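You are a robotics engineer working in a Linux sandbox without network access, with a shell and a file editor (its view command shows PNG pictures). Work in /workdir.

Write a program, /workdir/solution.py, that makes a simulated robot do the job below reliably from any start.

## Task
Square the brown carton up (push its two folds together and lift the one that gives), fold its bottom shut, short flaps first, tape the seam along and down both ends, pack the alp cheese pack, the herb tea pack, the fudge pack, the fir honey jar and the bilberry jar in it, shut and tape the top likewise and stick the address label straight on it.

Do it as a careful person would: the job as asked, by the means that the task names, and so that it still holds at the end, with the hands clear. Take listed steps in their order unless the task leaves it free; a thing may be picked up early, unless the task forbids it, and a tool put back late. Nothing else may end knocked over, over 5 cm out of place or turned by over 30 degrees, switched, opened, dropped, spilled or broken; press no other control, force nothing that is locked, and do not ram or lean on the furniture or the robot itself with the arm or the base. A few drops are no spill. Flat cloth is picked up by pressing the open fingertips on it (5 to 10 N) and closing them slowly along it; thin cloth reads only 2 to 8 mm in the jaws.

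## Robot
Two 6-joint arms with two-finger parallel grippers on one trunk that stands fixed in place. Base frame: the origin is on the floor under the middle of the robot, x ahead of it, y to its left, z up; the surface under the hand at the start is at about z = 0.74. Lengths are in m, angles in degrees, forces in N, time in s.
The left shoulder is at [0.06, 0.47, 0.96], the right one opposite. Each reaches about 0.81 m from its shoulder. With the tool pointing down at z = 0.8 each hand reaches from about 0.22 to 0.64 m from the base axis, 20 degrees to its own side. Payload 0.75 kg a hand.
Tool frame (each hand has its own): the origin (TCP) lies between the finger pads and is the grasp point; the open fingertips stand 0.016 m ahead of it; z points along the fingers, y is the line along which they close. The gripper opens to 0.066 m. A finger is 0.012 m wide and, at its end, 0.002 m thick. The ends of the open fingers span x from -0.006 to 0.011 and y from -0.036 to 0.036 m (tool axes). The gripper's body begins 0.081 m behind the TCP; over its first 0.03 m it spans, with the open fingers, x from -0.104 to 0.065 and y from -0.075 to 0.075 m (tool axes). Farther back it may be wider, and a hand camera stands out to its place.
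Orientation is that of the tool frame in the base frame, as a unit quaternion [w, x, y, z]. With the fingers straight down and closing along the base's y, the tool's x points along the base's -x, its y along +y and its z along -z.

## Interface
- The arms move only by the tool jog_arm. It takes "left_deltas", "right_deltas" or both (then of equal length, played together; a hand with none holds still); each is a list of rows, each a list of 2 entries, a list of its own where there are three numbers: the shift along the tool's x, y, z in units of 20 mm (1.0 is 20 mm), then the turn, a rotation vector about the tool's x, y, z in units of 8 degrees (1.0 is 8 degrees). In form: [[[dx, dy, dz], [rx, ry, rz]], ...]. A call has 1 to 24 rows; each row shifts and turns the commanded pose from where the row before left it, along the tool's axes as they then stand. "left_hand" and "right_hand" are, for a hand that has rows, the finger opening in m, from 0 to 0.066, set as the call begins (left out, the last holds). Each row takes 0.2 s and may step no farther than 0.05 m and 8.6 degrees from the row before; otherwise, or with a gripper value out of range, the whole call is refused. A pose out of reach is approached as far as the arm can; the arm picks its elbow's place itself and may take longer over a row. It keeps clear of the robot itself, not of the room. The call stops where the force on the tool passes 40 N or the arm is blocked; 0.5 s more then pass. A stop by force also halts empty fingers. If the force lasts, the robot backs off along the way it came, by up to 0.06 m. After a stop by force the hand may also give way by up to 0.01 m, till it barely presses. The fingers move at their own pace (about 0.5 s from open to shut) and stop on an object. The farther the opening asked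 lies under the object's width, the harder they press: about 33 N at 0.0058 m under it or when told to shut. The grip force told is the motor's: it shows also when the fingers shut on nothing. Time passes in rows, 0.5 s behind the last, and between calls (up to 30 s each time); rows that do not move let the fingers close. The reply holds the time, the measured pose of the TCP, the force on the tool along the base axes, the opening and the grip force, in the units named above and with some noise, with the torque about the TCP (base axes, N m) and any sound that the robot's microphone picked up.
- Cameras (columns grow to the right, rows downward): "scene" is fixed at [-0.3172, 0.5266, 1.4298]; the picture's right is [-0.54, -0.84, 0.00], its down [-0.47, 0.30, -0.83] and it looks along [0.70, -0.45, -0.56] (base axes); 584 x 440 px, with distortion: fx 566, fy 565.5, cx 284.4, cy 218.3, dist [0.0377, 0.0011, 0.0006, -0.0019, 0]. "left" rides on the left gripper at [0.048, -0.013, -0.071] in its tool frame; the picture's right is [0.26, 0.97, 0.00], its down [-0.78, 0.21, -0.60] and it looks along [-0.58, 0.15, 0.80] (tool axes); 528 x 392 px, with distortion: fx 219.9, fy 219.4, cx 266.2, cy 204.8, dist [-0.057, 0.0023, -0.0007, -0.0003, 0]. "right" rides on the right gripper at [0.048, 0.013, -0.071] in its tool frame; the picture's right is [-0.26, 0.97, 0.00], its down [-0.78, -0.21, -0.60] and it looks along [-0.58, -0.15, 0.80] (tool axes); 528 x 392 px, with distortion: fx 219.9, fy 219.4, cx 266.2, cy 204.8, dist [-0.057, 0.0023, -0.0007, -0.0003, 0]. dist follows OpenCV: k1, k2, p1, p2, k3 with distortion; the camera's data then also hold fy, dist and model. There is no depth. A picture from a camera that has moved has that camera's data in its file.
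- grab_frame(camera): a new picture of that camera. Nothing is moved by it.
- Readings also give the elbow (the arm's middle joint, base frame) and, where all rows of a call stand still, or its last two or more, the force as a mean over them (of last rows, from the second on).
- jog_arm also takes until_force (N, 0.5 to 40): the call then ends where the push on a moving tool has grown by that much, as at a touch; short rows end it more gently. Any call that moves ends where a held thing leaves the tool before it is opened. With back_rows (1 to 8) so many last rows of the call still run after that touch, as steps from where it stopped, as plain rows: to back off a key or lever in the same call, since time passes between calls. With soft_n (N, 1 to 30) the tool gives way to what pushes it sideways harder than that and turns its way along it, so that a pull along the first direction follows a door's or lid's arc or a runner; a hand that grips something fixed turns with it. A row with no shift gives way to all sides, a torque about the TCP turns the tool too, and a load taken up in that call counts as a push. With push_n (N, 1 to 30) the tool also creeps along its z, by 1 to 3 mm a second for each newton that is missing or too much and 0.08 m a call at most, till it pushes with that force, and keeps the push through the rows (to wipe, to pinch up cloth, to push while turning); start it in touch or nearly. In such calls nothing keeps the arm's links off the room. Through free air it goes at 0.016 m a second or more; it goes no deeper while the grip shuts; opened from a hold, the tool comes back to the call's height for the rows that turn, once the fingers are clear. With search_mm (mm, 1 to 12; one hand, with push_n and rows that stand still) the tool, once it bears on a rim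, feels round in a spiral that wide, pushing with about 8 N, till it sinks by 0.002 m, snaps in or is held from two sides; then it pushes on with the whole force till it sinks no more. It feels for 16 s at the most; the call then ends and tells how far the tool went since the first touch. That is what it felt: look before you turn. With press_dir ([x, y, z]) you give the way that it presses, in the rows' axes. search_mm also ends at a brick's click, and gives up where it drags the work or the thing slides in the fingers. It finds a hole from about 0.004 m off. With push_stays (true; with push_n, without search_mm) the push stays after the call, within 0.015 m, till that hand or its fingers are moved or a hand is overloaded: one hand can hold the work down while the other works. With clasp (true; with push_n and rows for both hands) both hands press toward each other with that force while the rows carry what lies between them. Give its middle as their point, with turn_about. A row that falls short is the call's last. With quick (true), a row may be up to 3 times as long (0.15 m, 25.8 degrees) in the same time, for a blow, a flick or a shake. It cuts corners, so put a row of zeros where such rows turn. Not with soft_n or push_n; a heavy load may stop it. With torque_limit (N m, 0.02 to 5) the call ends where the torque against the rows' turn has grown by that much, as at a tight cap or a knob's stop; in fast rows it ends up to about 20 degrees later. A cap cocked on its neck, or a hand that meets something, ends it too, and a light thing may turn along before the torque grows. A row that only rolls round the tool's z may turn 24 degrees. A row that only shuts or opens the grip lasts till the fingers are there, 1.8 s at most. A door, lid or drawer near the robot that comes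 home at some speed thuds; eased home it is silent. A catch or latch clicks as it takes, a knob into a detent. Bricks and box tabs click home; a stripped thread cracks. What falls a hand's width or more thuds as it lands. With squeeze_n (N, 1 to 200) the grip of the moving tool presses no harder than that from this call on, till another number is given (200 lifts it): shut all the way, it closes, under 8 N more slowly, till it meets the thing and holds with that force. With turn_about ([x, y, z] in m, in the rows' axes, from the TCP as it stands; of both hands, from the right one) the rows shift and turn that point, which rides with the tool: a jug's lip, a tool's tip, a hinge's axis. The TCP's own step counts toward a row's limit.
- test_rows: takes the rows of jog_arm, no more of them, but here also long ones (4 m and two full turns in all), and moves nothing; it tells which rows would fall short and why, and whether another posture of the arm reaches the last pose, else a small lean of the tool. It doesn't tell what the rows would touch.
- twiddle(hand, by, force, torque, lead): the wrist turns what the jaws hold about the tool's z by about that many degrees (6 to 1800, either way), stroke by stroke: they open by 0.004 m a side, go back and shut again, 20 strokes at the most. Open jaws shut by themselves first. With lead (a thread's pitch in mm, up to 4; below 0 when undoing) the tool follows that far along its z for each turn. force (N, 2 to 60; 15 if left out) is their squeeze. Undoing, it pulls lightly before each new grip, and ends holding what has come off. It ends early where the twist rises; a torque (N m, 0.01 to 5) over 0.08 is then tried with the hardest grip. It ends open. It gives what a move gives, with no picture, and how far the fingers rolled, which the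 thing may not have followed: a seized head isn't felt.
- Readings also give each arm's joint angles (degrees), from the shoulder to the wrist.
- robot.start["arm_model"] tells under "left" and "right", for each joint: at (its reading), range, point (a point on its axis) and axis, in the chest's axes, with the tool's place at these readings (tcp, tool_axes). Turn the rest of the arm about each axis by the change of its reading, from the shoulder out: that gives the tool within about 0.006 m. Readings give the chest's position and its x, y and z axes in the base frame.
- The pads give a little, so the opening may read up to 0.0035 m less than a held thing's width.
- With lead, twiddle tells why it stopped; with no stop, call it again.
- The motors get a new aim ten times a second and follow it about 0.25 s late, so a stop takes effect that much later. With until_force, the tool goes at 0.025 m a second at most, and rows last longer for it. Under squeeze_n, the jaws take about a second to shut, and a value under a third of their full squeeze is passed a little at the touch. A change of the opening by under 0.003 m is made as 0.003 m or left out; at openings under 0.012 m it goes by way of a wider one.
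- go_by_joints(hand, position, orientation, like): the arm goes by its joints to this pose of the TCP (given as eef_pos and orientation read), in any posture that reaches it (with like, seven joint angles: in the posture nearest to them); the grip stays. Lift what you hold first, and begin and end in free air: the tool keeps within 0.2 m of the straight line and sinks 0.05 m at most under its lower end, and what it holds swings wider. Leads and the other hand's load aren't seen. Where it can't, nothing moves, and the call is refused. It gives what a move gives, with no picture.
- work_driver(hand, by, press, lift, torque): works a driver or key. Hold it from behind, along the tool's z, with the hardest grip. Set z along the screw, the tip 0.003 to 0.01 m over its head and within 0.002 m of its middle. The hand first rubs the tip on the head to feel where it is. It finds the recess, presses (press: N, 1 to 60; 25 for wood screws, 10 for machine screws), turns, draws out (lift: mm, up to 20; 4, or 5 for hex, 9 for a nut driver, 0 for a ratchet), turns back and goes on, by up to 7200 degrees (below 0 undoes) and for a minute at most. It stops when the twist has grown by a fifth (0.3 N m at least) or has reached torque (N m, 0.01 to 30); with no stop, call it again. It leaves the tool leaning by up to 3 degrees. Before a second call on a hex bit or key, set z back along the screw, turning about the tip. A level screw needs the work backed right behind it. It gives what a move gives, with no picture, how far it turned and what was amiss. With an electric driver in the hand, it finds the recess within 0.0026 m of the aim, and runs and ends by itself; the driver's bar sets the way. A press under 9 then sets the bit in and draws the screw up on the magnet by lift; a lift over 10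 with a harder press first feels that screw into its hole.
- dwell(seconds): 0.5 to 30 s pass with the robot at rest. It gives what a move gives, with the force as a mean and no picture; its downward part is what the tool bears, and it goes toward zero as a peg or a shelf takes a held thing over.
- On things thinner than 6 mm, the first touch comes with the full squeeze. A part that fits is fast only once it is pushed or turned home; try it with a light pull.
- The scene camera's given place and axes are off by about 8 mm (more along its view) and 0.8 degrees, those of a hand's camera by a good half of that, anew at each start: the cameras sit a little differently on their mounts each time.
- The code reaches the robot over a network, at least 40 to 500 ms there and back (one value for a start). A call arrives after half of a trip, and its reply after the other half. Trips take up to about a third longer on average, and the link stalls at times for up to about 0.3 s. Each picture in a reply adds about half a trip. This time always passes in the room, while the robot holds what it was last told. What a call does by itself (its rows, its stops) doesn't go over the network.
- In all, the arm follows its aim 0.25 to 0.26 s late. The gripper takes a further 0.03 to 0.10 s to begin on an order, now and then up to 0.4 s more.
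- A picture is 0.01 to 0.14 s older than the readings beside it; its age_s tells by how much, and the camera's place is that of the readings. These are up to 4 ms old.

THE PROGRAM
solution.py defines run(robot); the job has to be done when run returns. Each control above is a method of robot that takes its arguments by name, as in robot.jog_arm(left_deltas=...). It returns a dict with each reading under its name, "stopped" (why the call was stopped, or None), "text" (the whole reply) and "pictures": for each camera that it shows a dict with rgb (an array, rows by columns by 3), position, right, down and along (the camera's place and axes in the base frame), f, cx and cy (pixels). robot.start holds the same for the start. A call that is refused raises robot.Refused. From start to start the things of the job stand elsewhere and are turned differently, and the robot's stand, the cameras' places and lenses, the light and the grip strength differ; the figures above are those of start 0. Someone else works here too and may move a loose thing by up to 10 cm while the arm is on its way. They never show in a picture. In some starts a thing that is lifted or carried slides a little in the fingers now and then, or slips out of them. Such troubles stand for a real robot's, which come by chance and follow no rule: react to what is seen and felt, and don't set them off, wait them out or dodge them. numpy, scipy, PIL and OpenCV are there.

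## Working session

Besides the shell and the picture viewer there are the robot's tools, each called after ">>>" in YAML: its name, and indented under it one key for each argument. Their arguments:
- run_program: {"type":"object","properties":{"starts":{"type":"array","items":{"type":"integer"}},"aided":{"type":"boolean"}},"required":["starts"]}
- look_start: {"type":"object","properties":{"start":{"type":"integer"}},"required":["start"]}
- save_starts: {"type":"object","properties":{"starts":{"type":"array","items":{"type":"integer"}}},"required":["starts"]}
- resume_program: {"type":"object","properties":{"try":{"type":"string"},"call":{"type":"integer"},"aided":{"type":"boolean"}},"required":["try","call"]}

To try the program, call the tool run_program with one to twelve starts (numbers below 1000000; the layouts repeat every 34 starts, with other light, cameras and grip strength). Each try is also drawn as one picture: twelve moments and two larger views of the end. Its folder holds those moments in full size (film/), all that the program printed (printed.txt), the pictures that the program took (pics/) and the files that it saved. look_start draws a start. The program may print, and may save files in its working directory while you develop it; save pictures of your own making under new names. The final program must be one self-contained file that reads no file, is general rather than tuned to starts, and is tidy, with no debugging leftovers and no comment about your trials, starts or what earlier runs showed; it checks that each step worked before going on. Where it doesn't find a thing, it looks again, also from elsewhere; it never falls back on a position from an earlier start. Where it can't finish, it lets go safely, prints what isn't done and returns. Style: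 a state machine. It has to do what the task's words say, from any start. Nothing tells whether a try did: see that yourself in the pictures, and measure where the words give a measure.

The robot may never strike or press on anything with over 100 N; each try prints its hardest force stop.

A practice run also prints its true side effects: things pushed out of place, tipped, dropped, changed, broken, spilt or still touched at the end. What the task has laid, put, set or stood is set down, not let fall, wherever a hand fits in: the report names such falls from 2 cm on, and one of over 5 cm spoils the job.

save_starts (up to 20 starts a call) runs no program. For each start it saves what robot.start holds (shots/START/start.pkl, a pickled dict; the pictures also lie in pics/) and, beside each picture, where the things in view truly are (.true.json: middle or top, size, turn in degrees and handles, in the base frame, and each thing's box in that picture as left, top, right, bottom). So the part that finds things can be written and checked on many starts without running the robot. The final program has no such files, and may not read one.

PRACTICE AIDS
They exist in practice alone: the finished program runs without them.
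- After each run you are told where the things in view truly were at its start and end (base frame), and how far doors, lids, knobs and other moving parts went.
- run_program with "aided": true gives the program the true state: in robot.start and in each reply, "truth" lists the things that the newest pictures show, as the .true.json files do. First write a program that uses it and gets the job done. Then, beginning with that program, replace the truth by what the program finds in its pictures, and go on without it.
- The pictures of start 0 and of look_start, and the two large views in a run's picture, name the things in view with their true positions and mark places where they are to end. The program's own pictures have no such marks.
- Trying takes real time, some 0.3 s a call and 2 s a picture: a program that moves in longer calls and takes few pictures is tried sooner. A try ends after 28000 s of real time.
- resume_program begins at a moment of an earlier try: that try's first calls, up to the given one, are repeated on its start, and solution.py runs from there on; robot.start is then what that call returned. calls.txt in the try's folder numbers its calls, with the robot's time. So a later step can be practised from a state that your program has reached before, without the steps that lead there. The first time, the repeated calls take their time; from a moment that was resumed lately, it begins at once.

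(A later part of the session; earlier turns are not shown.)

```bash
cd /workdir; cat src/p5_setup.py
```

```text
# ---------------------------------------------------------------- setting the carton up

PLATE = 0.18                # how far the robot's base plate reaches over the table
STANDING, SITTING = HINGES[1] + FLAP, 0.058     # the height of the carton's middle, on open flaps and on shut ones
BOTTOM_PLACE, TOP_PLACE = vec(0.355, -0.05, 153), vec(0.365, 0.005, 155)
FOLD_TRIES = (-0.002, 14), (-0.004, 19), (0, 19), (-0.003, 24), (-0.001, 24)      # the right finger's height, and the squeeze
ROLLS = (0, 180)
FLAP_GRIPS = list(itertools.product(range(-60, 61, 12), ROLLS))
LEG = 0.054                 # how far the tape runs down either end
WALL = END + ROLLER_RADIUS  # where the roller runs along an end
GUN_WEIGHT = 5
GUN_DROOP = 48              # the gun turns in the jaws by its own weight, till its handle meets the palm
GUN_BALLS = vec((0, 0, 0.014, 0.016), (0, 0, 0.044, 0.016), (-0.03, 0.015, 0.029, 0.033), (-0.065, 0.03, 0.029, 0.033),
                *[(*(ROLL + 0.025 * heading(a))[:2], 0.029, 0.037) for a in (0, 90, 180, 270)],
                (-0.17, 0.035, 0.015, 0.02), (-0.17, 0.06, 0.015, 0.02))


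def left_fold(flat, shear):
    """Where the left fold is pushed to as the walls rise, which keeps the right one within reach."""
    return FOLD - np.interp(shear, (54, 64, 84), (0, 0.25, 1)) * np.clip(flat[1, 3] + 0.095, 0, 0.095)


def left_at_fold(flat, shear, fold, along, lean, swing, roll):
    """The shut hand's fingertips push the left fold, and the wall just above it once that is steep."""
    axes = leaning(np.interp(shear, (30, 70), (lean, 42)), 90 + swing) @ spin(Z, roll)
    up = np.interp(shear, (42, 54, 74), (0, 0.007, 0.012))
    return flat @ at_tip(vec(along, fold + 0.002 + 0.4 * up - up * cos(shear), up), axes)


def right_at_fold(flat, shear, fold, along, swing, late_swing, roll):
    """The open hand's outer finger bears on the right fold, in the notch that opens between its two walls."""
    axes = leaning(np.interp(shear, (20, 75), (15, 38)), np.interp(shear, (30, 90), (swing, late_swing)) - 90)
    edge = vec(along, fold - 0.24 - 0.17 * cos(shear), 0.004 + 0.17 * sin(shear))
    return flat @ at_tip(edge + OPEN / 2 * axes[:, 1] * np.sign(axes[2, 1]), axes @ spin(Z, roll))


def fold_ways(flat):
    """For either hand: its way while the carton is squared as a function of its options, those, and its opening."""
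    stages = [(shear, left_fold(flat, shear)) for shear in (2, 30, 54, 64, 84, 110, 137)]
    return [(lambda *option: [left_at_fold(flat, *stage, *option) for stage in [(2, FOLD + 0.008)] + stages[:-2]],
             list(itertools.product((0, -0.025, 0.025), (35, 26, 18), (0, -20, 20), ROLLS)), 0),
            (lambda *option: [right_at_fold(flat, *stage, *option) for stage in [(0, FOLD - 0.008)] + stages],
             list(itertools.product((0, -0.018, 0.018), (0, -15, 15, -28), (0, -20), ROLLS)), OPEN)]


def carrying(frames, slant, roll):
    """The left hand before the carton's flap at +y, then on it as the carton goes through some frames."""
    grip = pose((0, HALF_WIDTH, HINGES[1] + 0.072), spin(Y, slant) @ axes_from(-Z, Y) @ spin(Z, roll))
    return [frames[0] @ grip @ pose(-0.05 * Z)] + [frame @ grip for frame in frames]


def standing_up(start, goal):
    """The frames through which the lying carton is turned onto its end."""
    yaw, turn = azimuth(-start[:3, 2]), azimuth(-goal[:3, 1]) - azimuth(-start[:3, 2])
    stages = [(0, 0, 0, 0), (15, 0.1, 0, 0.01), (28, 0.2, 0.07, 0.02), (40, 0.3, 0.15, 0.03), (53, 0.42, 0.3, 0.04),
              (65, 0.55, 0.45, 0.05), (85, 0.8, 0.8, 0.045), (90, 1, 1, 0.035), (90, 1, 1, 0)]
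    return [pose((*(start[:2, 3] + moved * (goal - start)[:2, 3]), TABLE + lift + STANDING * sin(pitch) + SIDE * cos(pitch)),
                 spin(Z, yaw + turned * turn) @ spin(Y, pitch) @ LYING) for pitch, moved, turned, lift in stages]


def squared(flat, opened=2):
    """The frame in which the carton comes to lie as it is squared."""
    centre = carry(flat, (FOLD - 0.12 + left_fold(flat, 90) - left_fold(flat, opened)) * Y)
    return lying((*centre[:2], azimuth(flat[:3, 0])), 90)


def outline(low, high, frame):
    """Points round the foot of a cuboid."""
    sides = np.linspace(vec(*low[:2]), vec(*high[:2]), 15)
    points = [(x, y) for x in sides[:, 0] for y in sides[[0, -1], 1]] + [(x, y) for x in sides[[0, -1], 0] for y in sides[:, 1]]
    return carry(frame, np.c_[points, np.full(len(points), 0.005)])


def flat_outline(place):
    return outline((-STANDING, -FOLD), (STANDING, FOLD), on_table(*place))


def room(points, blocks):
    return min(block.distance(points).min() for block in blocks)


def effort(move):
    """The trouble of moving a thing over the table."""
    return 0.5 * move.any() + 8 * np.linalg.norm(move * (1, 1, 0.003))


def intrusion(gun):
    """How far the tape gun reaches into the room in which the carton is worked on and turned."""
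    return max(0.16 - room(vec((0.37, -0.01, TABLE + 0.005)), gun.blocks), 0)


def gun_grip(place, roll=180):
    return on_table(*place) @ pose((-0.196, 0.0345, 0.025), spin(Z, roll) @ DOWN)


def gun_in_hand(droop=GUN_DROOP, shift=(0, 0, 0)):
    grip = np.linalg.inv(on_table(0, 0, 0)) @ gun_grip((0, 0, 0))
    return pose(vec(0.002, 0, 0.006) + shift, spin(Y, -droop)) @ np.linalg.inv(grip)


def roller_at(along, up, tilt):
    """The gun's frame in the carton's, with its roller over the seam, up above the top, and its handle tilted ahead."""
    return pose((along, 0, TOP + up), spin(Y, tilt) @ np.column_stack([-Z, -X, Y])) @ pose(-ROLLER)


def wrist_flex(tilt):
    """How far the roller runs beside where the motors tell, as the loaded wrist gives."""
    return np.interp(tilt, (0, 50, 58, 63), (0.001, 0.004, 0.006, 0.012))


def footprint(frame):
    return outline((-END, -SIDE), (END, SIDE), on_table(*frame[:2, 3], azimuth(frame[:3, 0])))


class SetUp(Cell):
    """The steps that turn the flat carton into a box that stands with its bottom up."""

    gun_home = None         # where the tape gun is to be put back
    gun_slipped = False     # whether it has fallen from the hand since it was last seen
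    upright = False         # whether the carton has been turned over onto its taped bottom

    def squaring_cost(self, arm, place, blocks):
        way, options, gap = fold_ways(on_table(*place))[self.arms.index(arm)]
        return self.rate(arm, [way(*option) for option in options], blocks, gap=gap)[0].min()

    def squaring_place(self):
        """The nearest place for the flat carton at which it can be squared, once the tape gun is out of the way."""
        raised = vec(*itertools.product((-STANDING, STANDING), (-0.19, 0.23), (0.09,)))
        blocks, but_gun = self.blocks(carton=False), self.blocks(self.gun, carton=False)
        moves = vec(*itertools.product(np.arange(-6, 15, 2) / 100, np.arange(-4, 5) / 100, range(-32, 33, 8)))
        best, least, wanted = self.flat, np.inf, min(room(flat_outline(self.flat), blocks) - 0.002, 0.004)
        goal = self.work_place()

        def standing_cost(place):
            frames = standing_up(squared(on_table(*place)), goal)
            return 3 * self.rate(self.left, [carrying(frames, *grip) for grip in FLAP_GRIPS], [], gap=0.04)[0].min()

        for move in sorted(moves, key=effort):
            place = self.flat + move
            corners = carry(on_table(*place), raised)
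            if effort(move) > least:
                break
            if (corners[:, 0].min() > PLATE + 0.012 and place[0] > self.edge + 0.06 and abs(place[2]) < 32
                    and room(corners, self.fixed) > 0.005
                    and all(room(flat_outline(self.flat + share * move), but_gun) > wanted for share in (1, 0.5))):
                cost = (effort(move) + 30 * max(wanted - room(flat_outline(place), blocks), 0)
                        + sum(self.squaring_cost(arm, place, but_gun) for arm in self.arms) + standing_cost(place))
                if cost < least:
                    best, least = place, cost
        return best

    def gun_place(self, hindrance=lambda gun: 0):
        """The nearest place for the tape gun at which it can be taken for taping and is not much in the way."""
        others = self.blocks(self.gun)
        moves = vec(*itertools.product(np.arange(-8, 9, 2) / 100, np.arange(-8, 9) / 100, range(-40, 41, 8)))
        best, least = self.gun.place, np.inf
        for move in sorted(moves, key=effort):
            if effort(move) > least:
                break
            gun = replace(self.gun, place=self.gun.moved(move))
            foot = placed(gun.frame, GUN)[:, 0] * (1, 1, 0) + (TABLE + 0.005) * Z
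            if not self.in_reach(gun.place) or move.any() and (
                    room(np.vstack([foot, carry(gun.frame, [0.015 * X])]), others) < 0.012
                    or foot[:, 0].min() < max(PLATE + 0.01, self.edge - 0.03)):
                continue
            cost = effort(move) + 25 * intrusion(gun) + hindrance(gun)
            if cost < least:
                best, least = gun.place, cost
        return best

    def in_reach(self, gun_place):
        """Whether the wrist turns far enough to take the tape gun there as it is held for taping."""
        q, margin = self.right.joints(gun_grip(gun_place))
        return margin > 3 and q[5] < 0

    def home_near(self, place):
        """Where to put the tape gun back: as near to a place as the wrist and the carton allow."""
        gun = replace(self.gun, place=place)
        aside = min(intrusion(gun), 0.022)
        homes = [gun.moved(vec(0, -aside, turn)) for turn in sorted(range(-24, 25, 2), key=abs)]
        return next(filter(self.in_reach, homes), place)

    def find_gun(self):
        """Looks at the tape gun. Where somebody else has moved it, its home moves along."""
        last = self.gun.block.frame[:2, 3]
        self.find_thing(self.gun, 0.26, self.right)
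        moved = self.gun.block.frame[:2, 3] - last
        if np.linalg.norm(moved) > 0.035 and not self.gun_slipped:
            self.gun_home = self.home_near(self.gun_home + (*moved, 0))
        self.gun_slipped = False

    def shift_gun(self, place):
        if (place != self.gun.place).any():
            self.take_gun(0)
            self.body.move({self.right: gun_grip(place, 0)}, step=0.008, turn=2.5)
            self.gun.place = place
            self.leave_gun()
            self.find_gun()

    def take_gun(self, roll):
        gun = self.gun
        self.approach({self.right: gun_grip(gun.place, roll)}, {self.right: 0.055}, {self.right: 0.09 * Z},
                      lambda: self.confirm_thing(gun))
        self.body.grip(self.right, 0, squeeze_n=200)
        if not self.holds_gun():
            raise Trouble("the tape gun's handle is not in the hand")

    def holds_gun(self):
        return 0.013 < self.body.opening(self.right) < 0.027

    def leave_gun(self):
        self.body.grip(self.right, 0.055)
        self.body.move({self.right: shifted(self.right.target, 0.09 * Z)})

    def drag_flat(self, place):
        """Presses the open fingertips on the flat carton and draws it to a place."""
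        starts, ends = {}, {}
        for arm in self.arms:
            def way(along, across, roll):
                hand = at_tip(vec(along, -across * arm.mirror, 0.017), spin(Z, roll) @ DOWN)
                return [on_table(*at) @ hand for at in (self.flat, place + 0.12 * (place - self.flat))]

            options = itertools.product((0.02, -0.03, -0.09), (0.11, 0.15), (0, -60 * arm.mirror))
            starts[arm], ends[arm] = way(*self.choose(arm, way, options, self.blocks(carton=False),
                                                      lambda along, *_: 3 * abs(along), gap=0.04))
        self.approach(starts, {arm: 0.04 for arm in self.arms}, {arm: 0.05 * Z for arm in self.arms}, self.confirm_carton)
        gone = self.body.feel({arm: -Z for arm in self.arms}, 0.02)
        self.body.stay(*self.arms, push={arm: -10 * Z for arm in self.arms})
        self.body.move({arm: shifted(ends[arm], gone[arm]) for arm in self.arms}, step=0.006, turn=1.5)
        self.body.move({arm: shifted(arm.where, 0.05 * Z) for arm in self.arms}, push={arm: 0 * Z for arm in self.arms})
        self.flat = place

    def make_room(self):
        """Shifts the tape gun and the flat carton where they would be in the way of squaring."""
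        if self.gun_home is None:
            self.gun_home = self.home_near(self.gun.place)
        self.find_gun()
        self.find_lying()
        if self.carton:
            return
        place, others = self.squaring_place(), self.blocks(self.gun, carton=False)

        def hindrance(gun):
            if room(flat_outline(place), gun.blocks) < 0.01 and (gun.place != self.gun.place).any():
                return np.inf
            return self.squaring_cost(self.right, place, gun.blocks + others) - free

        free = self.squaring_cost(self.right, place, others)
        self.shift_gun(self.gun_place(hindrance))
        for _ in range(2):
            if not self.carton and np.any(np.abs(place - self.flat) > (0.009, 0.009, 4)):
                self.drag_flat(place)
                self.find_lying()

    def square(self):
        """Pushes the folds together and lifts the right one till the walls stand, then sets their creases."""
        body, left, right = self.body, self.left, self.right
        opened = self.carton.shear if self.carton else 2
        if opened > 72:
            return
        flat, blocks, options = on_table(*self.flat), self.blocks(carton=False), {}
        for arm, (way, choices, gap) in zip(self.arms, fold_ways(flat)):
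            liked = np.r_[options.get(left, choices[0])[0], choices[0][1:3]]
            options[arm] = self.choose(arm, way, choices, blocks,
                                       lambda *option: np.abs(option[:3] - liked) @ (12, 0.01, 0.005), gap=gap)
        inward = {arm: arm.mirror * flat[:3, 1] for arm in self.arms}
        errors = {arm: 0 * Z for arm in self.arms}
        say(options.values())

        def hands(shear, out=0.0, up=(0, 0)):
            fold = FOLD + left_fold(flat, shear) - left_fold(flat, opened)
            return {arm: shifted(way(flat, shear, fold, *options[arm]), errors[arm] - out * inward[arm] + lift * Z)
                    for arm, way, lift in zip(self.arms, (left_at_fold, right_at_fold), up)}

        def squeeze(force, shear=0):
            return {left: (force + 2 * (shear > 54)) * inward[left] - 2 * Z,
                    right: force * (cos(0.41 * shear) * inward[right] - sin(0.41 * shear) * Z)}

        def touch(higher):
            for out, up in (0.014, 0.005), (0.01, 0.003), (0.006, 0.001):
                body.move(hands(opened, out, (0, higher + up)), step=0.004, rest=2, push=squeeze(0))
                body.settle(right)
            body.move(hands(opened, 0, (0, higher)), rows=3, push=squeeze(1, opened))
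            body.stay(left, right, rows=3, rest=2, push=squeeze(7 if opened < 15 else 3, opened))
            ahead = {arm: (arm.where - arm.target)[:3, 3] @ inward[arm] for arm in self.arms}
            say('ahead', *ahead.values(), right.tip)
            if opened < 15 and sum(ahead.values()) > 0.01:
                raise Trouble("a finger missed its fold")
            for arm in self.arms:
                errors[arm] += np.clip(ahead[arm], -0.008, 0.008) * inward[arm]

        def gives(higher, hardest):
            touch(higher)
            body.move(hands(opened, 0, (0, higher + 0.01)), step=0.004, push=squeeze(9))
            body.stay(left, right, rows=2, rest=2, push=squeeze(hardest))
            for shear, force in (15, hardest - 2), (30, 8):
                body.move(hands(shear), step=0.012, rest=2, push=squeeze(force, shear))
            lag = sum((arm.target - arm.where)[:3, 3] @ inward[arm] for arm in self.arms)
            say('lag', round(lag, 4), wall())
            if lag < -0.014:
                raise Trouble("a finger slipped off its fold")
            if lag > 0.007:
                body.move(hands(opened), step=0.012, push=squeeze(5))
                body.move(hands(opened, 0.008), rows=3, push=squeeze(0))
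            return lag <= 0.007

        starts = hands(opened, 0.008, (0.003, -0.007 if opened == 2 else 0))
        self.approach(starts, {left: 0, right: OPEN}, {arm: -0.07 * starts[arm][:3, 2] for arm in self.arms},
                      self.confirm_carton, 0.012)
        if opened == 2:
            for arm, gone in body.feel({left: -Z, right: -Z}, 0.016).items():
                errors[arm] += gone + 0.003 * Z
            say('table', *errors.values())
            if max(errors[left][2], errors[right][2]) > 0.0055:
                raise Trouble("a finger came down on the carton")
        if opened >= 15:
            touch(-0.006)
        elif not any(gives(*way) for way in FOLD_TRIES[self.attempt:self.attempt + 2]):
            raise Trouble("the folds do not give")
        for shear, force in (42, 6), (54, 4), (64, 4), (74, 3), (84, 3):
            if shear > opened:
                body.move(hands(shear), step=0.012, rest=0, push=squeeze(force, shear))
        for force in 6, 9, 12, 15:
            body.stay(left, right, rows=3, rest=2, push={left: 0 * Z, right: inward[right] - force * Z})
            say('press', force, body.force(right))
            if body.force(right)[2] > 8.5:
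                break
        body.move({left: [shifted(left.target, up * Z - out * inward[left])
                          for out, up in ((0.018, -0.008), (0.022, -0.004), (0.03, 0.05))]}, step=0.01)
        self.carton = Carton(squared(flat, opened))
        self.travel({left: RESTING})
        self.bend_walls(lambda shear: hands(shear)[right], 84, 137, 24)

    def bend_walls(self, hand, start, extreme, hold):
        """Leads the top corner on past square and keeps it there for some rows, while the creases take a set."""
        self.body.move({self.right: [hand(shear) for shear in np.linspace(start, extreme, 5)[1:]]}, step=0.012,
                       rest=hold, push={self.right: max(self.right.push[2], -8) * Z})
        back = [shifted(hand(90 + share * (extreme - 90)), up * Z)
                for share, up in ((0.68, 0.001), (0.35, 0.003), (0.05, 0.012), (-0.15, 0.04))]
        self.body.move({self.right: back}, step=0.015, push={self.right: 0 * Z})

    def true_up(self):
        """Bends the walls again, one way or the other, till they stand square by themselves."""
        right = self.right
        for hold in 40, 80, 0:
            self.find_lying()
            opened, flat = self.carton.shear if self.carton else 0, on_table(*self.flat)
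            if opened < 72:
                raise Trouble("the walls have sunk back", then="make_room")
            if abs(opened - 92) < (3.5 if hold else 6):
                return
            if not hold:
                raise Trouble("the walls do not stay square")
            extreme = 137 if opened < 90 else 50

            def hand(shear, *option):
                return right_at_fold(flat, shear, FOLD + 0.008, *option) @ pose(-0.003 * Z)

            option = self.choose(right, lambda *option: [hand(shear, *option) for shear in np.linspace(opened, extreme, 4)],
                                 fold_ways(flat)[1][1], self.blocks(carton=False), lambda along, *_: 20 * abs(along), gap=OPEN)
            self.travel({self.left: RESTING})
            self.approach({right: shifted(hand(opened, *option), 0.005 * Z)}, {right: OPEN}, {right: 0.04 * Z}, self.confirm_carton)
            self.body.move({right: hand(opened, *option)}, rows=4, push={right: -6 * Z})
            self.bend_walls(lambda shear: hand(shear, *option), opened, extreme, hold)
            self.carton.shear = 90

    def taping_costs(self, frames):
        """How hard it is for the right arm to tape a carton in each of some frames."""
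        stages = [(-WALL - 0.04, -0.02, 0), (-WALL, -LEG, -3), (0, 0.012, 15), (0.152, 0.012, 58), (WALL, -0.012, 63),
                  (WALL, -LEG, 63), (WALL + 0.04, -0.01, 40), (WALL + 0.02, 0.05, 25)]
        guns = np.array(frames)[:, None] @ np.array([shifted(roller_at(*stage), -1.8 * wrist_flex(stage[2]) * Y) for stage in stages])
        grips = [gun_in_hand(GUN_DROOP + more) for more in (-2, 6)] if self.held is None else [self.held]
        hands = guns[:, :, None] @ np.linalg.inv(grips)
        margins = self.right.joints(hands.reshape(-1, 4, 4))[1].reshape(len(guns), -1).min(1)
        balls = GUN_BALLS[:, :3] @ np.swapaxes(guns[..., :3, :3], -1, -2) + guns[..., None, :3, 3]
        clear = np.min([(block.distance(balls) - GUN_BALLS[:, 3]).min((1, 2))
                        for block in self.blocks(self.gun, carton=False) + ROBOT_BLOCKS], 0)
        return np.maximum(1 - margins / 10, 0) ** 2 + np.maximum(1 - clear / 0.015, 0) ** 2

    def work_place(self):
        """The frame in which the carton is to stand: near the middle, clear of everything and easy to tape."""
        wanted, height = (TOP_PLACE, SITTING) if self.upright else (BOTTOM_PLACE, STANDING)
        blocks = self.blocks(self.gun, carton=False) + self.gun.blocks
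        if self.upright:
            blocks += replace(self.gun, place=self.gun_home).blocks
        places = vec(*itertools.product(np.arange(33, 44) / 100, np.arange(-10, 9) / 100, range(140, 165, 5)))
        frames = [on_table(*place) @ pose(height * Z) for place in places]
        crowding = [max(1 - room(footprint(frame), blocks) / 0.035, 0) for frame in frames]
        return frames[np.argmin(self.taping_costs(frames) + np.square(crowding) + 60 * np.maximum(self.edge + 0.08 - places[:, 0], 0)
                                + np.linalg.norm((places - wanted) * (6, 4, 0.015), axis=1))]

    def carry_carton(self, frames):
        """Takes the carton by its flap at +y, leads it through some frames and sets it down in the last of them."""
        body, left = self.body, self.left
        self.travel({self.right: RESTING})
        poses = carrying(frames, *self.choose(left, lambda *grip: carrying(frames, *grip), FLAP_GRIPS, self.blocks(carton=False),
                                              lambda slant, _: abs(slant) / 100, gap=0.04, other=self.right.balls(RESTING)))
        self.approach({left: poses[1]}, {left: 0.04}, {left: (poses[0] - poses[1])[:3, 3]}, self.confirm_carton)
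        body.grip(left, 0, squeeze_n=200)
        if not 0.0005 < body.opening(left) < 0.006:
            raise Trouble("the flap is not in the hand")
        try:
            body.move({left: poses[2:4]}, step=0.015, turn=4, rest=0, push={left: 1.5 * Z})
            body.move({left: poses[4:-1]}, step=0.015, turn=4, rest=3)
        finally:
            self.carton.frame = frames[np.argmin(np.linalg.norm(np.array(poses[1:])[:, :3, 3] - left.where[:3, 3], axis=1))]
        body.move({left: shifted(poses[-1], 0.003 * Z)}, step=0.006, rest=2, push={left: 0 * Z})
        body.grip(left, 0.03)
        body.move({left: shifted(left.target @ pose(-0.06 * Z), 0.02 * Z)}, step=0.015)

    def stand_up(self):
        """Takes the lying carton by its uppermost bottom flap and stands it on its other end."""
        goal = self.work_place()
        self.carry_carton(standing_up(self.carton.frame, goal))
        self.carton = Carton(goal, self.carton.shear)
        self.inspect(0.025)

    def find_fallen(self):
        """After a mishap, finds out how the carton has come to rest, and names the state to go on with."""
        centre, seam = self.carton.frame[:2, 3], azimuth(self.carton.frame[:3, 0])
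        guesses = [("true_up", Carton(lying((*centre, self.flat[2] + turn), 90))) for turn in (0, 60)]
        guesses += [("fold_short_flaps", Carton(on_table(*centre, yaw) @ pose(STANDING * Z))) for yaw in (seam, 140)]
        state, self.carton = self.likeliest(guesses)
        if state == "true_up":
            self.flat = flat_of(self.carton)
        return state
```

```bash
cd /workdir; cat src/p7_pack.py; cat tools/pr.sh tools/sum.sh; sed -n 1,80p tools/off.py
```

```text
# ---------------------------------------------------------------- turning over and packing

CLASP = 13
TURNING = vec(0.37, -0.03, 0.97)
FLOOR = -HINGES[0] + BOARD / 2
# Where the goods go: along and across the seam, their turn, and tilts of the hand that are easy there.
# They stand staggered, which leaves room for the fingers.
SLOTS = {"alp cheese pack": (-0.066, -0.024, 0, (-30, -18, 18, 30)), "herb tea pack": (0.07, -0.031, 90, (-24, -12, 0, 12)),
         "fudge pack": (0.006, 0.034, 90, (-18, -6, 6)), "fir honey jar": (-0.062, 0.044, 0, (-30, -18, 18)),
         "bilberry jar": (0.07, 0.05, 0, (-30, -12, 12))}
TILTS = range(-36, 37, 6)
SPLAYED = -46               # where the top flaps rest once they are bent outward
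PACKING = Carton(on_table(*TOP_PLACE) @ pose(SITTING * Z), upper=np.full(4, float(SPLAYED)))


def clasping(frame, arm, pitch, height, back, swing, roll):
    """The open hand with one of the carton's upright corners between its fingertips."""
    slant = (52 if arm.name == "left" else 45) + swing
    outward, across = heading(-slant), heading(90 - slant)
    point = vec(END, -SIDE, height) + (back - OPEN / 2 * sin(2 * slant)) * outward + OPEN / 2 * cos(2 * slant) * across
    axes = spin(across, pitch) @ axes_from(-outward, -across) @ spin(Z, roll)
    return frame @ pose(axes=spin(Z, 90 + 90 * arm.mirror)) @ at_tip(point, axes)


def diagonal(frame):
    """The direction from the corner that the right hand clasps to that of the left."""
    return frame[:3, :3] @ unit(vec(END, -SIDE, 0))


def gripping(thing, turn, tilt, lean=0):
    """The hand across a thing, in that thing's frame. It tilts along the thing and leans across it."""
    return pose((thing.high[2] - 0.011) * Z, spin(Z, turn) @ spin(Y, tilt) @ spin(X, lean) @ DOWN) @ pose(-0.009 * Z)


def taking(thing, place, *grip):
    """The hand over a thing at a place on the table, and round it."""
    return [shifted(on_table(*place) @ gripping(thing, *grip), up * Z) for up in (0.06, 0)]


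def turns_of(thing):
    """The turns that leave a thing's outline as it is."""
    return (0, 180) if len(thing.yaws) > 1 else range(0, 360, 15)


class Pack(Shut):
    """The steps from the taped bottom to the filled carton."""

    turned = None           # the carton as it is to stand once it is turned over
    packed = 0              # how many of the goods are in it
    taken = None            # the thing in the left hand
    slant = 0, 0            # how the hand tilts and leans over it

    def lead_clasped(self, legs, height):
        """Clasps two corners of the carton, leads it along some legs and lets go.

        Each leg is a list of the carton's frames, each with the share of its full slope that a hand has there.
        """
        body, stages = self.body, [stage for leg in legs for stage in leg]

        def hand(arm, stage, pitch, *option, back=0.0):
            return clasping(stage[0], arm, pitch * stage[1], height, back, *option)

        def ranking(arm):
            return self.ranked(arm, lambda *option: [hand(arm, stages[0], *option, back=0.05)]
                               + [hand(arm, stage, *option) for stage in stages] + [hand(arm, stages[-1], *option, back=0.05)],
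                               itertools.product((35, 22, 48), (0, -8, 8), ROLLS),
                               self.blocks(carton=False), lambda pitch, swing, _: abs(pitch - 35) / 50 + abs(swing) / 20, gap=OPEN)

        def hands(leg, back=0.0):
            return {arm: [hand(arm, stage, *option, back=back) for stage in leg] for arm, option in chosen.items()}

        def squeeze(stage, force):
            return {arm: arm.mirror * force * diagonal(stage[0]) for arm in self.arms}

        chosen = self.choose_pair(*map(ranking, self.arms), (OPEN, OPEN), lambda left, right: abs(left[0] - right[0]) / 50)
        starts = {arm: way[0] for arm, way in hands(stages[:1], 0.02).items()}
        self.approach(starts, dict.fromkeys(starts, OPEN), {arm: -0.04 * start[:3, 2] for arm, start in starts.items()},
                      self.confirm_carton)
        body.move(hands(stages[:1]), rows=8, rest=2, push=squeeze(stages[0], CLASP))
        for leg in legs:
            slack = sum((arm.where - arm.target)[:3, 3] @ unit(arm.push) for arm in self.arms)
            say('slack', round(slack, 4), true_box())
            if slack > 0.014:
                raise Trouble("the carton is not between the hands")
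            body.move(hands(leg), step=0.015, turn=5, push=squeeze(leg[-1], CLASP))
        body.move(hands(stages[-1:], 0.005), rows=6, push=squeeze(stages[-1], 0))
        body.move(hands(stages[-1:], 0.05), step=0.015)

    def place_for_taping(self):
        """Slides the carton back to its place, should it have got out of the tape gun's reach."""
        self.inspect(0.02, (1, 6, 1, 6), SHUT)
        start, goal = self.carton.frame, self.work_place()
        now, there = self.taping_costs([start, goal])
        say('taping costs', round(now, 2), round(there, 2))
        if now < max(0.7, there + 0.25):
            return
        frames = between(shifted(start, 0.004 * Z), shifted(goal, 0.004 * Z), np.linspace(0, 1, 5))
        self.lead_clasped([[(start, -1)] + [(frame, -1) for frame in frames] + [(shifted(goal, -0.003 * Z), -1)]], 0.015)
        self.carton.frame = goal
        self.inspect(0.02, (1, 6, 1, 6))

    def turning_place(self):
        """A point on the table round which the carton can turn without meeting anything."""
        points = vec(*itertools.product(np.arange(35, 45) / 100, np.arange(-10, 9) / 100, [TABLE + 0.005]))
        clear = np.min([block.distance(points) for block in self.blocks(carton=False)], 0) - np.hypot(END, SIDE)
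        return points[np.argmin(np.linalg.norm(points[:, :2] - (0.37, -0.02), axis=1) + 3 * np.maximum(0.025 - clear, 0)
                                + 9 * np.maximum(self.edge + 0.08 - points[:, 0], 0)), :2]

    def turn_over(self):
        """Lifts the carton by two opposite corners and turns it about the line between them."""
        self.inspect(0.02, 2)
        start, end = self.carton.frame, vec(*self.turning_place(), TABLE + SITTING)
        middle, yaw = TURNING + (end - TURNING) * (0.6, 0.6, 0), 90 - azimuth(diagonal(start))
        rising = [(pose(start[:3, 3] + (middle - start[:3, 3]) * (k * k, k * k, k), spin(Z, yaw * k * k) @ start[:3, :3]), k / 2 - 1)
                  for k in np.linspace(0, 1, 5)]
        turning = [(pose(middle, spin(Y, angle) @ rising[-1][0][:3, :3]), -cos(angle) / 2) for angle in range(15, 181, 15)]
        axes = turning[-1][0][:3, :3]
        sinking = [(pose(end + (middle - end) * (k * k, k * k, k) - 0.002 * Z, axes), 1 - k / 2) for k in (0.7, 0.4, 0.1, 0)]
        self.turned = Carton(pose(end, axes @ spin(X, 180)), lower=np.full(4, 90.0))
        self.lead_clasped([rising[:2], rising[2:], turning, sinking], -0.02)
        self.carton = self.turned
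        self.inspect(0.02)
        self.upright, self.turned = True, None

    def find_turned(self):
        """After a mishap, finds out which way up the carton stands, and names the state to go on with."""
        centre = self.carton.frame[:2, 3]
        guesses = [("turn_over", Carton(on_table(*centre, yaw) @ pose(STANDING * Z), upper=np.full(4, 90.0))) for yaw in (90, 150)]
        guesses += [("align", self.turned)] if self.turned else []
        state, self.carton = self.likeliest(guesses)
        self.upright = state == "align"
        return state

    def align(self):
        """Draws the open carton round by a flap, to where it is to be packed and taped."""
        for _ in range(3):
            self.inspect(0.02)
            start, goal = self.carton.frame, self.work_place()
            if np.linalg.norm((start - goal)[:2, 3]) < 0.012 and abs(turn_between(start, goal)[2]) < 5:
                return
            turned = pose(start[:3, 3] + 0.3 * (goal - start)[:3, 3], goal[:3, :3])
            self.carry_carton([start, *between(shifted(start, 0.002 * Z), shifted(turned, 0.002 * Z), np.linspace(0, 1, 6)), goal, goal])
            self.carton.frame = goal
        raise Trouble("the carton does not stay where it is put")

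    def splay(self):
        """Bends the top flaps outward, out of the hand's way."""
        if self.attempt:
            self.measure_flaps(0, 1, 2, 3)
        for first, flaps in (1, {self.left: 3, self.right: 1}), (0, {self.left: 0, self.right: 2}):
            angles = self.carton.upper[first::2]
            if max(angles) > -30:
                stages = [(angle, 0.068) for angle in np.linspace(max(angles) + 4, -88, 10)]
                self.push_flaps({arm: (flap, stages) for arm, flap in flaps.items()}, 1, 10)
                self.carton.upper[first::2] = SPLAYED
        self.measure_flaps(0, 1, 2, 3)
        if max(self.carton.upper) > -30:
            raise Trouble("a flap still stands in the way")

    def slot(self, thing, turn=0, skew=0):
        """The frame in which a thing is let go in the carton. It may be skewed, to stand on one edge."""
        along, across, yaw, _ = SLOTS[thing.name]
        rest = pose((along, across, FLOOR + 0.02 + thing.high[1] * abs(sin(skew))), spin(Z, yaw + turn) @ spin(X, skew))
        return self.carton.frame @ rest @ pose(-0.02 * Z)

    def ways_in(self, thing, *slant):
        """The ranked ways to put a thing into its slot. The flaps give way, so they count as splayed farther."""
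        def way(turn, skew):
            return [shifted(self.slot(thing, turn, skew) @ gripping(thing, 0, *slant), up * Z) for up in (0.125, 0.05, 0.004)]

        blocks = replace(self.carton, upper=self.carton.upper - 15).panel_blocks[:8]
        blocks += [Block.spanning(other.low, other.high, self.slot(other)) for other in self.goods[:self.packed]]
        return self.ranked(self.left, way, itertools.product(turns_of(thing), (0, -6, 6, -12, 12)), blocks,
                           lambda _, skew: abs(skew) / 30, gap=2 * thing.high[1] + 0.008, touching=self.taken is thing)

    def taking_cost(self, thing, place):
        """How hard it will be to take a thing from a place, once the open carton stands ready."""
        blocks = self.blocks(thing, carton=False) + [Block(block.frame, block.half + 0.008) for block in PACKING.blocks]
        ways = [taking(thing, place, turn, tilt) for turn in turns_of(thing) for tilt in SLOTS[thing.name][3]]
        return self.rate(self.left, ways, blocks, gap=OPEN, touching=self.taken is thing)[0].min()

    def take(self, thing, slants, dislike):
        """Takes up a thing with the left hand, at the easiest of some slants."""
        body, left = self.body, self.left
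        carton = replace(self.carton, upper=self.carton.upper - 15).blocks if self.carton else []
        grip = self.choose(left, lambda *grip: taking(thing, thing.place, *grip),
                           [(turn, *slant) for turn in turns_of(thing) for slant in slants], self.blocks(thing, carton=False) + carton,
                           lambda _, *slant: dislike(*slant), gap=OPEN, touching=False)
        say(thing.name, grip)
        above, goal = taking(thing, thing.place, *grip)
        self.approach({left: goal}, {left: OPEN}, {left: 0.06 * Z}, lambda: self.confirm_thing(thing), 0.012)
        body.grip(left, 0, squeeze_n=thing.squeeze)
        body.stay(left, rows=3)
        self.slant = grip[1:]
        self.hold_thing(thing)
        self.check_grip()
        body.move({left: shifted(above, 0.02 * Z)}, step=0.012)

    def put_aside(self):
        """Sets the thing in the left hand down on the table, at the nearest free place from which it is easy to take."""
        body, left, thing = self.body, self.left, self.taken
        blocks = self.blocks()
        points = [vec(x, y, TABLE + 0.005) for x in np.arange(max(self.edge + 0.07, 0.28), 0.56, 0.025)
                  for y in np.arange(0.22, 0.53, 0.025)]
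        clear = {tuple(point[:2]): room(point, blocks) for point in points}
        points = sorted(clear, key=lambda point: np.linalg.norm(point - left.tip[:2]) + 8 * max(0.11 - clear[point], 0))
        places = [(*point, yaw) for point in points[:40] if clear[point] > 0.06 for yaw in range(0, 360, 30)]
        place = self.choose(left, lambda *place: taking(thing, place, 0, *self.slant), places, blocks,
                            lambda *place: 4 * self.taking_cost(thing, place) + points.index(place[:2]) / 60,
                            gap=OPEN, touching=True)
        above, goal = taking(thing, place, 0, *self.slant)
        say('aside', thing.name, np.round(place, 2), self.taking_cost(thing, place))
        self.approach({left: shifted(goal, 0.003 * Z)}, {}, {left: 0.06 * Z}, self.check_grip, 0.008)
        self.check_grip()
        body.grip(left, OPEN, squeeze_n=200)
        thing.place = vec(*place)
        self.loose.append(thing)
        self.hold_thing(None)
        body.move({left: above})

    def shift_thing(self, thing):
        self.take(thing, list(itertools.product(range(-42, 43, 6), (0, -8, 8, -16, 16))),
                  lambda tilt, lean: abs(tilt) / 60 + abs(lean) / 20)
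        self.put_aside()

    def gather(self):
        """While the table is still flat, moves the goods that would be hard to take once the open carton stands there."""
        if self.taken:
            self.put_aside()
        for thing in self.goods:
            if self.taking_cost(thing, thing.place) > 1.3 and self.attempt < 3:
                self.find_thing(thing, arm=self.left)
                self.shift_thing(thing)

    def pick(self):
        """Takes up the next of the goods at a tilt that also suits its slot. Failing that, it is moved to a better place."""
        thing = self.goods[self.packed]
        if self.taken:
            return
        self.find_thing(thing, arm=self.left)
        costs = {}
        for tilt in TILTS:
            with suppress(Trouble):
                costs[tilt, 0] = self.ways_in(thing, tilt)[0][0]
        try:
            self.take(thing, costs, lambda tilt, _: costs[tilt, 0] + abs(tilt) / 100)
        except NoWay:
            self.shift_thing(thing)
            raise

    def hold_thing(self, thing):
        """Notes that the left hand holds a thing, or nothing any more."""
        self.taken = thing
        if thing is None:
            return self.left.hold()
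        held, reach = np.linalg.inv(gripping(thing, 0, *self.slant)), thing.high[0] - thing.high[1]
        self.left.hold(held, vec(*[(x, 0, thing.high[2] / 2, 0.031) for x in (-reach, 0, reach)]), 1.5, 40)
        self.loose.remove(thing)

    def holds_thing(self):
        return abs(self.body.opening(self.left) - 2 * self.taken.high[1] + 0.001) < 0.005

    def check_grip(self):
        if not self.holds_thing():
            raise Trouble(f"the {self.taken.name} is not in the hand")

    def lose_thing(self):
        """Notes that the thing has slipped out of the hand, to be sought below it."""
        self.taken.place[:2] = self.left.tip[:2]
        self.loose.append(self.taken)
        self.hold_thing(None)

    def put(self):
        """Sets the thing in the left hand down in its slot."""
        body, left, thing = self.body, self.left, self.taken
        if thing is None:
            return self.after_packing()
        self.check_grip()
        self.inspect(flaps=3)
        self.travel({self.right: RESTING})
        goal = shifted(self.slot(thing, *self.ways_in(thing, *self.slant)[0][1]) @ gripping(thing, 0, *self.slant), 0.004 * Z)
        self.approach({left: shifted(goal, 0.062 * Z)}, {}, {left: 0.06 * Z}, self.confirm_carton)
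        self.check_grip()
        body.trim(left)
        body.move({left: goal}, step=0.008, rest=2)
        say('lag', ((left.where - left.target)[:3, 3] * 1000).round(), body.force(left))
        if (left.where - left.target)[2, 3] > 0.009:
            raise Trouble(f"the {thing.name} does not go down into its slot")
        self.check_grip()
        body.grip(left, 2 * thing.high[1] + 0.008, squeeze_n=200)
        self.hold_thing(None)
        self.packed += 1
        body.move({left: [shifted(goal, 0.11 * Z), left.drawn_in(shifted(goal, 0.15 * Z))]}, step=0.015)
        say('put', thing.name, true_thing(self, thing))
        return self.after_packing()

    def after_packing(self):
        return "pick" if self.packed < len(self.goods) else "fold_short_flaps"
#!/bin/bash
# pr.sh RUN_startN first last [grep -v pattern] [width]: the printed lines between two calls
awk -v a=$2 -v b=$3 '{ if (match($0,/^\[[0-9]+ /)) n=substr($0,2,RLENGTH-2)+0; if (n>=a && n<=b) print }' /workdir/runs/$1/printed.txt | grep -v -E "${4:-^$}" | sed -E 's/^\[([0-9]+) [0-9]+s\]/\1/; s/brown carton //g' | cut -c1-${5:-170}
#!/bin/bash
# one short account for each start of a run
cd /workdir; n=${1:--}; [ "$n" = "-" ] && n=$(ls runs | tail -1 | cut -c1-3)
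for d in runs/${n}_*; do echo "## $d: $(grep -E '^\[[0-9]+ [0-9]+s\] [a-z_]+$' $d/printed.txt | tail -2 | tr '\n' ' ')"; grep -E '^While|TROUBLE|^EXC|^Giving|^Not done' $d/printed.txt | sed -E "s/While trying to //; s/[()',]//g" | awk '/TROUBLE/{print p " " $0; p=""; next} /^EXC|^Giv|^Not/{print; next} {p=$0}' | cut -c1-${3:-200} | head -${2:-8}; done
"""offline access to a run's pictures"""
import sys,glob,json,pickle,time,os
exec(''.join(open(f).read() for f in sorted(glob.glob('/workdir/src/p[0-9]_*.py'))))
np.set_printoptions(precision=3,suppress=True,linewidth=220)
def rawpic(f):
    d=json.load(open(f[:-4]+'.json')); d['rgb']=cv2.imread(f)[...,::-1].copy(); return d
class Rig:
    def __init__(s,run):
        s.dir=f'/workdir/runs/{run}'; s.shots=pickle.load(open(s.dir+'/shots.pkl','rb'))
        files=sorted((f for f in glob.glob(s.dir+'/pics/*.png') if not os.path.basename(f).startswith('000_')),key=lambda f:int(os.path.basename(f).split('_')[0]))
        s.files=files[len(files)-len(s.shots):]
        s.arms=[Arm('left'),Arm('right')]; s.cams=[Camera('left',s.arms[0]),Camera('right',s.arms[1]),Camera('scene')]
        s.truth={t['name']:t for e in s.shots for t in e['truth'] or []}
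    def view(s,k):
        e=s.shots[k]
        for a,q,l in zip(s.arms,e['read'],e['load']): a.read=q; a.load=l
        v=View([c for c in s.cams if c.name==e['cam']][0],rawpic(s.files[k]),s.arms,e['gap']); v.truth={t['name']:t for t in e['truth'] or []}; v.n=e['n']; return v
def flat_true(T):
    c=T['brown carton']; a=c['yaw']+90; return np.r_[(vec(*c['centre'])-0.085*heading(a+90))[:2],a]
def draw(v,shapes,colour=None,col=(255,0,255)):
    im=v.rgb[...,::-1].copy()
    if colour: im=(im*(0.35+0.65*v.likeness(colour)[...,None])).astype(np.uint8)
    im[(v.open==0)&(np.indices(v.open.shape).sum(0)%4==0)]=(160,60,0)
    for sh in shapes:
        f,p,w=rim_marks(sh,0.006); loc=placed(np.linalg.inv(v.frame()),sh); P=np.einsum('nk,nkj->nj',p,loc[f]); u=v.pixels(P)
        ok=(P[:,2]>0.02)&(first_hit(loc,v.rays(u))>P[:,2]-0.006)
        for x,y in u[ok]:
            if 0<=x<im.shape[1]-1 and 0<=y<im.shape[0]-1: cv2.circle(im,(int(round(x*8)),int(round(y*8))),7,col,-1,cv2.LINE_AA,3)
    return im
def sheet(ims,cols,scale=0.6,name='/workdir/tmp/m.png'):
    w,h=int(528*scale),int(392*scale); ims=[cv2.resize(i,(w,h),interpolation=cv2.INTER_AREA) for i in ims]; ims+=[ims[0]*0]*(-len(ims)%cols)
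    cv2.imwrite(name,np.vstack([np.hstack(ims[i:i+cols]) for i in range(0,len(ims),cols)]))
def survey(st):
    cal=pickle.load(open('/workdir/tmp/cal.pkl','rb'))[st]; r=Rig(f'044_start{st}')
    for a,o in zip(r.arms,cal[0]): a.offsets=o
    for c,(k,t) in zip(r.cams,cal[1]): c.correction,c.table_colour=k,t
    r.V=[r.view(k) for k in range(len(r.shots))]; r.flat=cal[2]; r.fix=on_table(*cal[2])@np.linalg.inv(on_table(*flat_true(r.truth))); return r
def crop(v,shapes,centre,size=0.2,out=380,colour=None):
    loc=within(v.frame(),centre); u=v.pixels(loc); k=out/(2*size*v.focus[0]/np.linalg.norm(loc)); M=np.array([[k,0,out/2-k*u[0]],[0,k,out/2-k*u[1]]])
    im=v.rgb[...,::-1]
    if colour: im=(im*(0.35+0.65*v.likeness(colour)[...,None])).astype(np.uint8)
    im=cv2.warpAffine(np.ascontiguousarray(im),M,(out,out),flags=cv2.INTER_CUBIC)
    for sh in shapes:
        f,p,w=rim_marks(sh,size/35); L=placed(np.linalg.inv(v.frame()),sh); P=np.einsum('nk,nkj->nj',p,L[f]); q=v.pixels(P)
        ok=(P[:,2]>0.02)&(first_hit(L,v.rays(q))>P[:,2]-0.004)
        for x,y in np.clip(q[ok]*k+M[:,2],-99,9999): cv2.circle(im,(int(x*8),int(y*8)),7,(255,255,0),-1,cv2.LINE_AA,3)
    return im
def tiles(ims,cols,name='/workdir/tmp/m.png'):
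    ims=list(ims)+[ims[0]*0]*(-len(ims)%cols); cv2.imwrite(name,np.vstack([np.hstack(ims[i:i+cols]) for i in range(0,len(ims),cols)]))
def nearest(V,p,n):
    def cost(v):
        loc=within(v.frame(),p); return np.linalg.norm(loc)/v.focus[0]*220+9*(v.sample(v.open,v.pixels(loc)[None])[0]<.9 or loc[2]<0)+0.2*np.linalg.norm(loc[:2])/np.linalg.norm(loc)
    return sorted(V,key=cost)[:n]
import types
def fake(st,cls):
    sys.path.insert(0,'/workdir/tools'); import layouts as LY
    L=pickle.load(open('/workdir/tmp/lay.pkl','rb'))[st]; T={**L['T'],**LY.layout(st)}; c=cls(types.SimpleNamespace(start=pickle.load(open(f'/workdir/shots/{st}/start.pkl','rb'))))
    o,_,_,a=LY.carton(T); c.flat=np.r_[o,a]; c.loose=[]; c.missing=[]
    for g in c.goods+[c.gun,c.label]:
        t=T.get(g.name if g is not c.gun else 'red tape gun')
        if not t: c.missing.append(g.name); continue
        F=on_table(*t['centre'][:2],t['yaw']+90*(g is c.label))
        if g is c.gun: F=F@pose((0.141,-0.051,0))
        g.place=np.r_[F[:2,3],wrap(azimuth(F[:3,0]))]; c.loose.append(g)
    foot=T['leaflet']['centre'][0]-0.115 if 'leaflet' in T else 0.66
    c.edge=foot-0.42; c.fixed=[Block.spanning((0,-0.36,-0.1),(0.2,0.36,0.31),pose((foot-0.01,0,TABLE),spin(Y,22)))]
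    if L['leaflet'] is not None: c.edge=L['edge']; c.fixed[0].frame=L['leaflet']
    M=pickle.load(open('/workdir/tmp/lay2.pkl','rb'))[st]
    if L['leaflet'] is None:
        if 'leaflet' not in T:
            foot=max(M['leaflet'][0,3]-0.12,max(g.place[0] for g in c.goods)+0.07,c.flat[0]+0.24); c.fixed=[Block.spanning((0,-0.36,-0.1),(0.2,0.36,0.31),pose((foot-0.01,0,TABLE),spin(Y,22)))]
        c.edge=M['edge']
    if c.gun.place is None and M['gun'] is not None: c.gun.place=M['gun']; c.loose.append(c.gun)
    if c.gun.place is None: c.gun.place=c.flat+(0.18,-0.34,0); c.gun.place[2]=0; c.loose.append(c.gun)
    c.gun_home=c.gun.place
    for a in c.arms: a.aim=RESTING.copy()
    return c
class _Load(pickle.Unpickler):
    def persistent_load(s,name): return None if name=='tap' else globals()[name]
def snap(run,n): return _Load(open(f'/workdir/runs/{run}/snap_{n}.pkl','rb')).load()
```

```bash
cd /workdir; sed -n 80,200p tools/off.py; grep -n -E '^\[[0-9]+ [0-9]+s\] [a-z_]+$|TROUBLE' runs/073_start9/printed.txt | cut -c1-110 | tr '\n' ';' | sed -E 's/[0-9]+:\[([0-9]+) [0-9]+s\]/\1/g'
```

```text
def snap(run,n): return _Load(open(f'/workdir/runs/{run}/snap_{n}.pkl','rb')).load()
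def say(*a): print(' '.join(' '.join(map(str,a)).split()).replace('[ ','[').replace('. ',' ').replace('.]',']'))
def rig(run):
    r=Rig(run); ex=pickle.load(open(r.dir+'/extra.pkl','rb'))
    for a,o in zip(r.arms,ex['offsets']): a.offsets=o
    for c,(k,t) in zip(r.cams,ex['cams']): c.correction,c.table_colour=k,t
    r.fits=ex['fits']; r.upto=lambda n,k=3:[r.view(i) for i in [i for i,e in enumerate(r.shots) if e['n']<=n][-k:]]; return r
0 survey;36 TROUBLE [('survey', 1237)];40 survey;77 gather;92 make_room;113 square;141 true_up;145 stand_up;164 fold_short_flaps;200 fold_long_flaps;218 place_for_taping;222 fetch_gun;234 tape;300 return_gun;306 check_tape;316 turn_over;339 align;361 splay;387 pick;399 put;418 pick;425 TROUBLE [('pick', 2350), ('take', 2295), ('approach', 1335)];429 pick;449 put;464 pick;475 put;490 pick;501 put;516 TROUBLE [('put', 2392)];520 put;537 pick;549 put;565 fold_short_flaps;585 fold_long_flaps;625 place_for_taping;629 fetch_gun;642 tape;721 return_gun;727 check_tape;737 TROUBLE [('check_tape', 1993)];741 place_for_taping;745 fetch_gun;769 tape;847 return_gun;853 check_tape;864 TROUBLE [('check_tape', 1993)];868 place_for_taping;872 fetch_gun;897 tape;973 return_gun;979 check_tape;989 TROUBLE [('check_tape', 1993)];993 place_for_taping;997 fetch_gun;1023 tape;1100 return_gun;1106 check_tape;1116 TROUBLE [('check_tape', 1993)];1120 give_up;1122 end;
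```

```bash
cd /workdir; cat > tools/st.sh <<'EOF'
#!/bin/bash
# st.sh RUN_startN: the states with their first calls, and troubles
grep -E '^\[[0-9]+ [0-9]+s\] [a-z_]+$|^While' /workdir/runs/$1/printed.txt | sed -E 's/^\[([0-9]+) [0-9]+s\] /\1 /; s/^While[^:]*: (.{0,50}).*/<<\1>>/' | tr '\n' ';'; echo
EOF
bash tools/pr.sh 073_start9 565 642 'confirm' 200
```

```text
565 put bilberry jar [72 46 -25] yaw -73 box [360 -6 797] 156 {'tilt': 0, 'foot_top_z': [0.747, 0.796]}
565 fold_short_flaps
569 box [0.367 -0.014 0.798] az 155 sh 91 [-48 -45 -45 -47] sup 0.88 | true [0.36 -0.006 0.797] az 155 up 1.00 bB90 bT-44 bW91 fT-47 lT-48 lW89 rT-46 rW89
569 flaps [-64 -45.451 -48 -46.917]
569 box [0.367 -0.013 0.798] az 155 sh 91 [-64 -46 -48 -47] sup 0.87 | true [0.36 -0.006 0.797] az 155 up 1.00 bB90 bT-44 bW91 fT-47 lT-48 lW89 rT-46 rW89
569 dict_values([(0, 0.35, 0, 90), (0, 0.1, 0.5, 270)]) 0.75
579 held [0.366 -0.01 0.798] az 154 up 1.00 bW91 fB90 lB90 lT-49 lW89 rB90 rT121 rW89 [array([-3., -0., -5]), array([1., 2., 3])]
585 box [0.375 -0.017 0.798] az 153 sh 91 [80 -45 73 -45] sup 0.88 | true [0.367 -0.01 0.797] az 154 up 1.00 bT-44 bW91 fT-47 lB90 lT-49 lW89 rT71 rW89
585 flaps [78 -45.221 72 -45.499]
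585 box [0.375 -0.018 0.798] az 153 sh 91 [78 -45 72 -45] sup 0.89 | true [0.367 -0.01 0.797] az 154 up 1.00 bT-44 bW91 fT-47 lB90 lT-49 lW89 rT71 rW89
585 fold_long_flaps
589 box [0.375 -0.018 0.798] az 153 sh 91 [80 -45 73 -45] sup 0.89 | true [0.367 -0.01 0.797] az 154 up 1.00 bT-44 bW91 fT-47 lB90 lT-49 lW89 rT71 rW89
589 flaps [80.256 -46 72.832 -52 ]
589 box [0.375 -0.018 0.798] az 153 sh 91 [80 -45 73 -46] sup 0.89 | true [0.367 -0.01 0.797] az 154 up 1.00 bT-44 bW91 fT-47 lB90 lT-49 lW89 rT71 rW89
589 dict_values([(-0.024, 0.35, 180), (0, 0.65, -0.25, 0)]) 0.95
604 held [0.367 -0.011 0.797] az 154 up 1.00 bB90 bT85 bW91 fB90 fT-50 rB90 rT106 rW89 [array([-3., 4., -9]), array([2., -2., -2])]
611 box [0.374 -0.019 0.798] az 153 sh 91 [88 47 90 -46] sup 0.87 | true [0.367 -0.011 0.797] az 154 up 1.00 bB90 bT45 bW91 fT-47 lT-49 lW89 rT88 rW89
611 flaps [88.019 44 89.763 -52 ]
611 box [0.374 -0.018 0.798] az 153 sh 91 [88 47 90 -46] sup 0.87 | true [0.367 -0.011 0.797] az 154 up 1.00 bB90 bT45 bW91 fT-47 lT-49 lW89 rT88 rW89
611 dict_values([(0, 0.35, 0.5, 270), (0, 0.35, -0.25, 90)]) 0.68
619 held [0.367 -0.011 0.797] az 154 up 1.00 bB90 bT90 bW91 fB90 fT90 lW89 rB90 rT91 rW89 [array([11., 6., 3]), array([-0., -2., -1])]
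625 box [0.374 -0.017 0.798] az 153 sh 91 [90 52 91 52] sup 0.89 | true [0.367 -0.011 0.797] az 154 up 1.00 bB90 bT51 bW91 fT50 lB90 lT-49 lW89 rB90 rT88 rW89
625 flaps [89.849 50 90.588 52 ]
625 box [0.374 -0.017 0.798] az 153 sh 91 [90 52 91 52] sup 0.89 | true [0.367 -0.011 0.797] az 154 up 1.00 bB90 bT51 bW91 fT50 lB90 lT-49 lW89 rB90 rT88 rW89
625 place_for_taping
629 box [0.374 -0.017 0.798] az 153 sh 90 [89 52 89 52] sup 0.89 | true [0.367 -0.011 0.797] az 154 up 1.00 bB90 bT51 bW91 fT50 lB90 lT-49 lW89 rB90 rT88 rW89
629 box [0.375 -0.015 0.798] az 153 sh 89 [90 94 90 92] sup 0.71 | true [0.367 -0.011 0.797] az 154 up 1.00 bB90 bT51 bW91 fT50 lB90 lT-49 lW89 rB90 rT88 rW89
629 taping costs 0.11 0.01
629 fetch_gun
632 thing tape gun [0.606 -0.474 -9.422] ([0.466, -0.39, 0.769], -9.0)
642 tape
```

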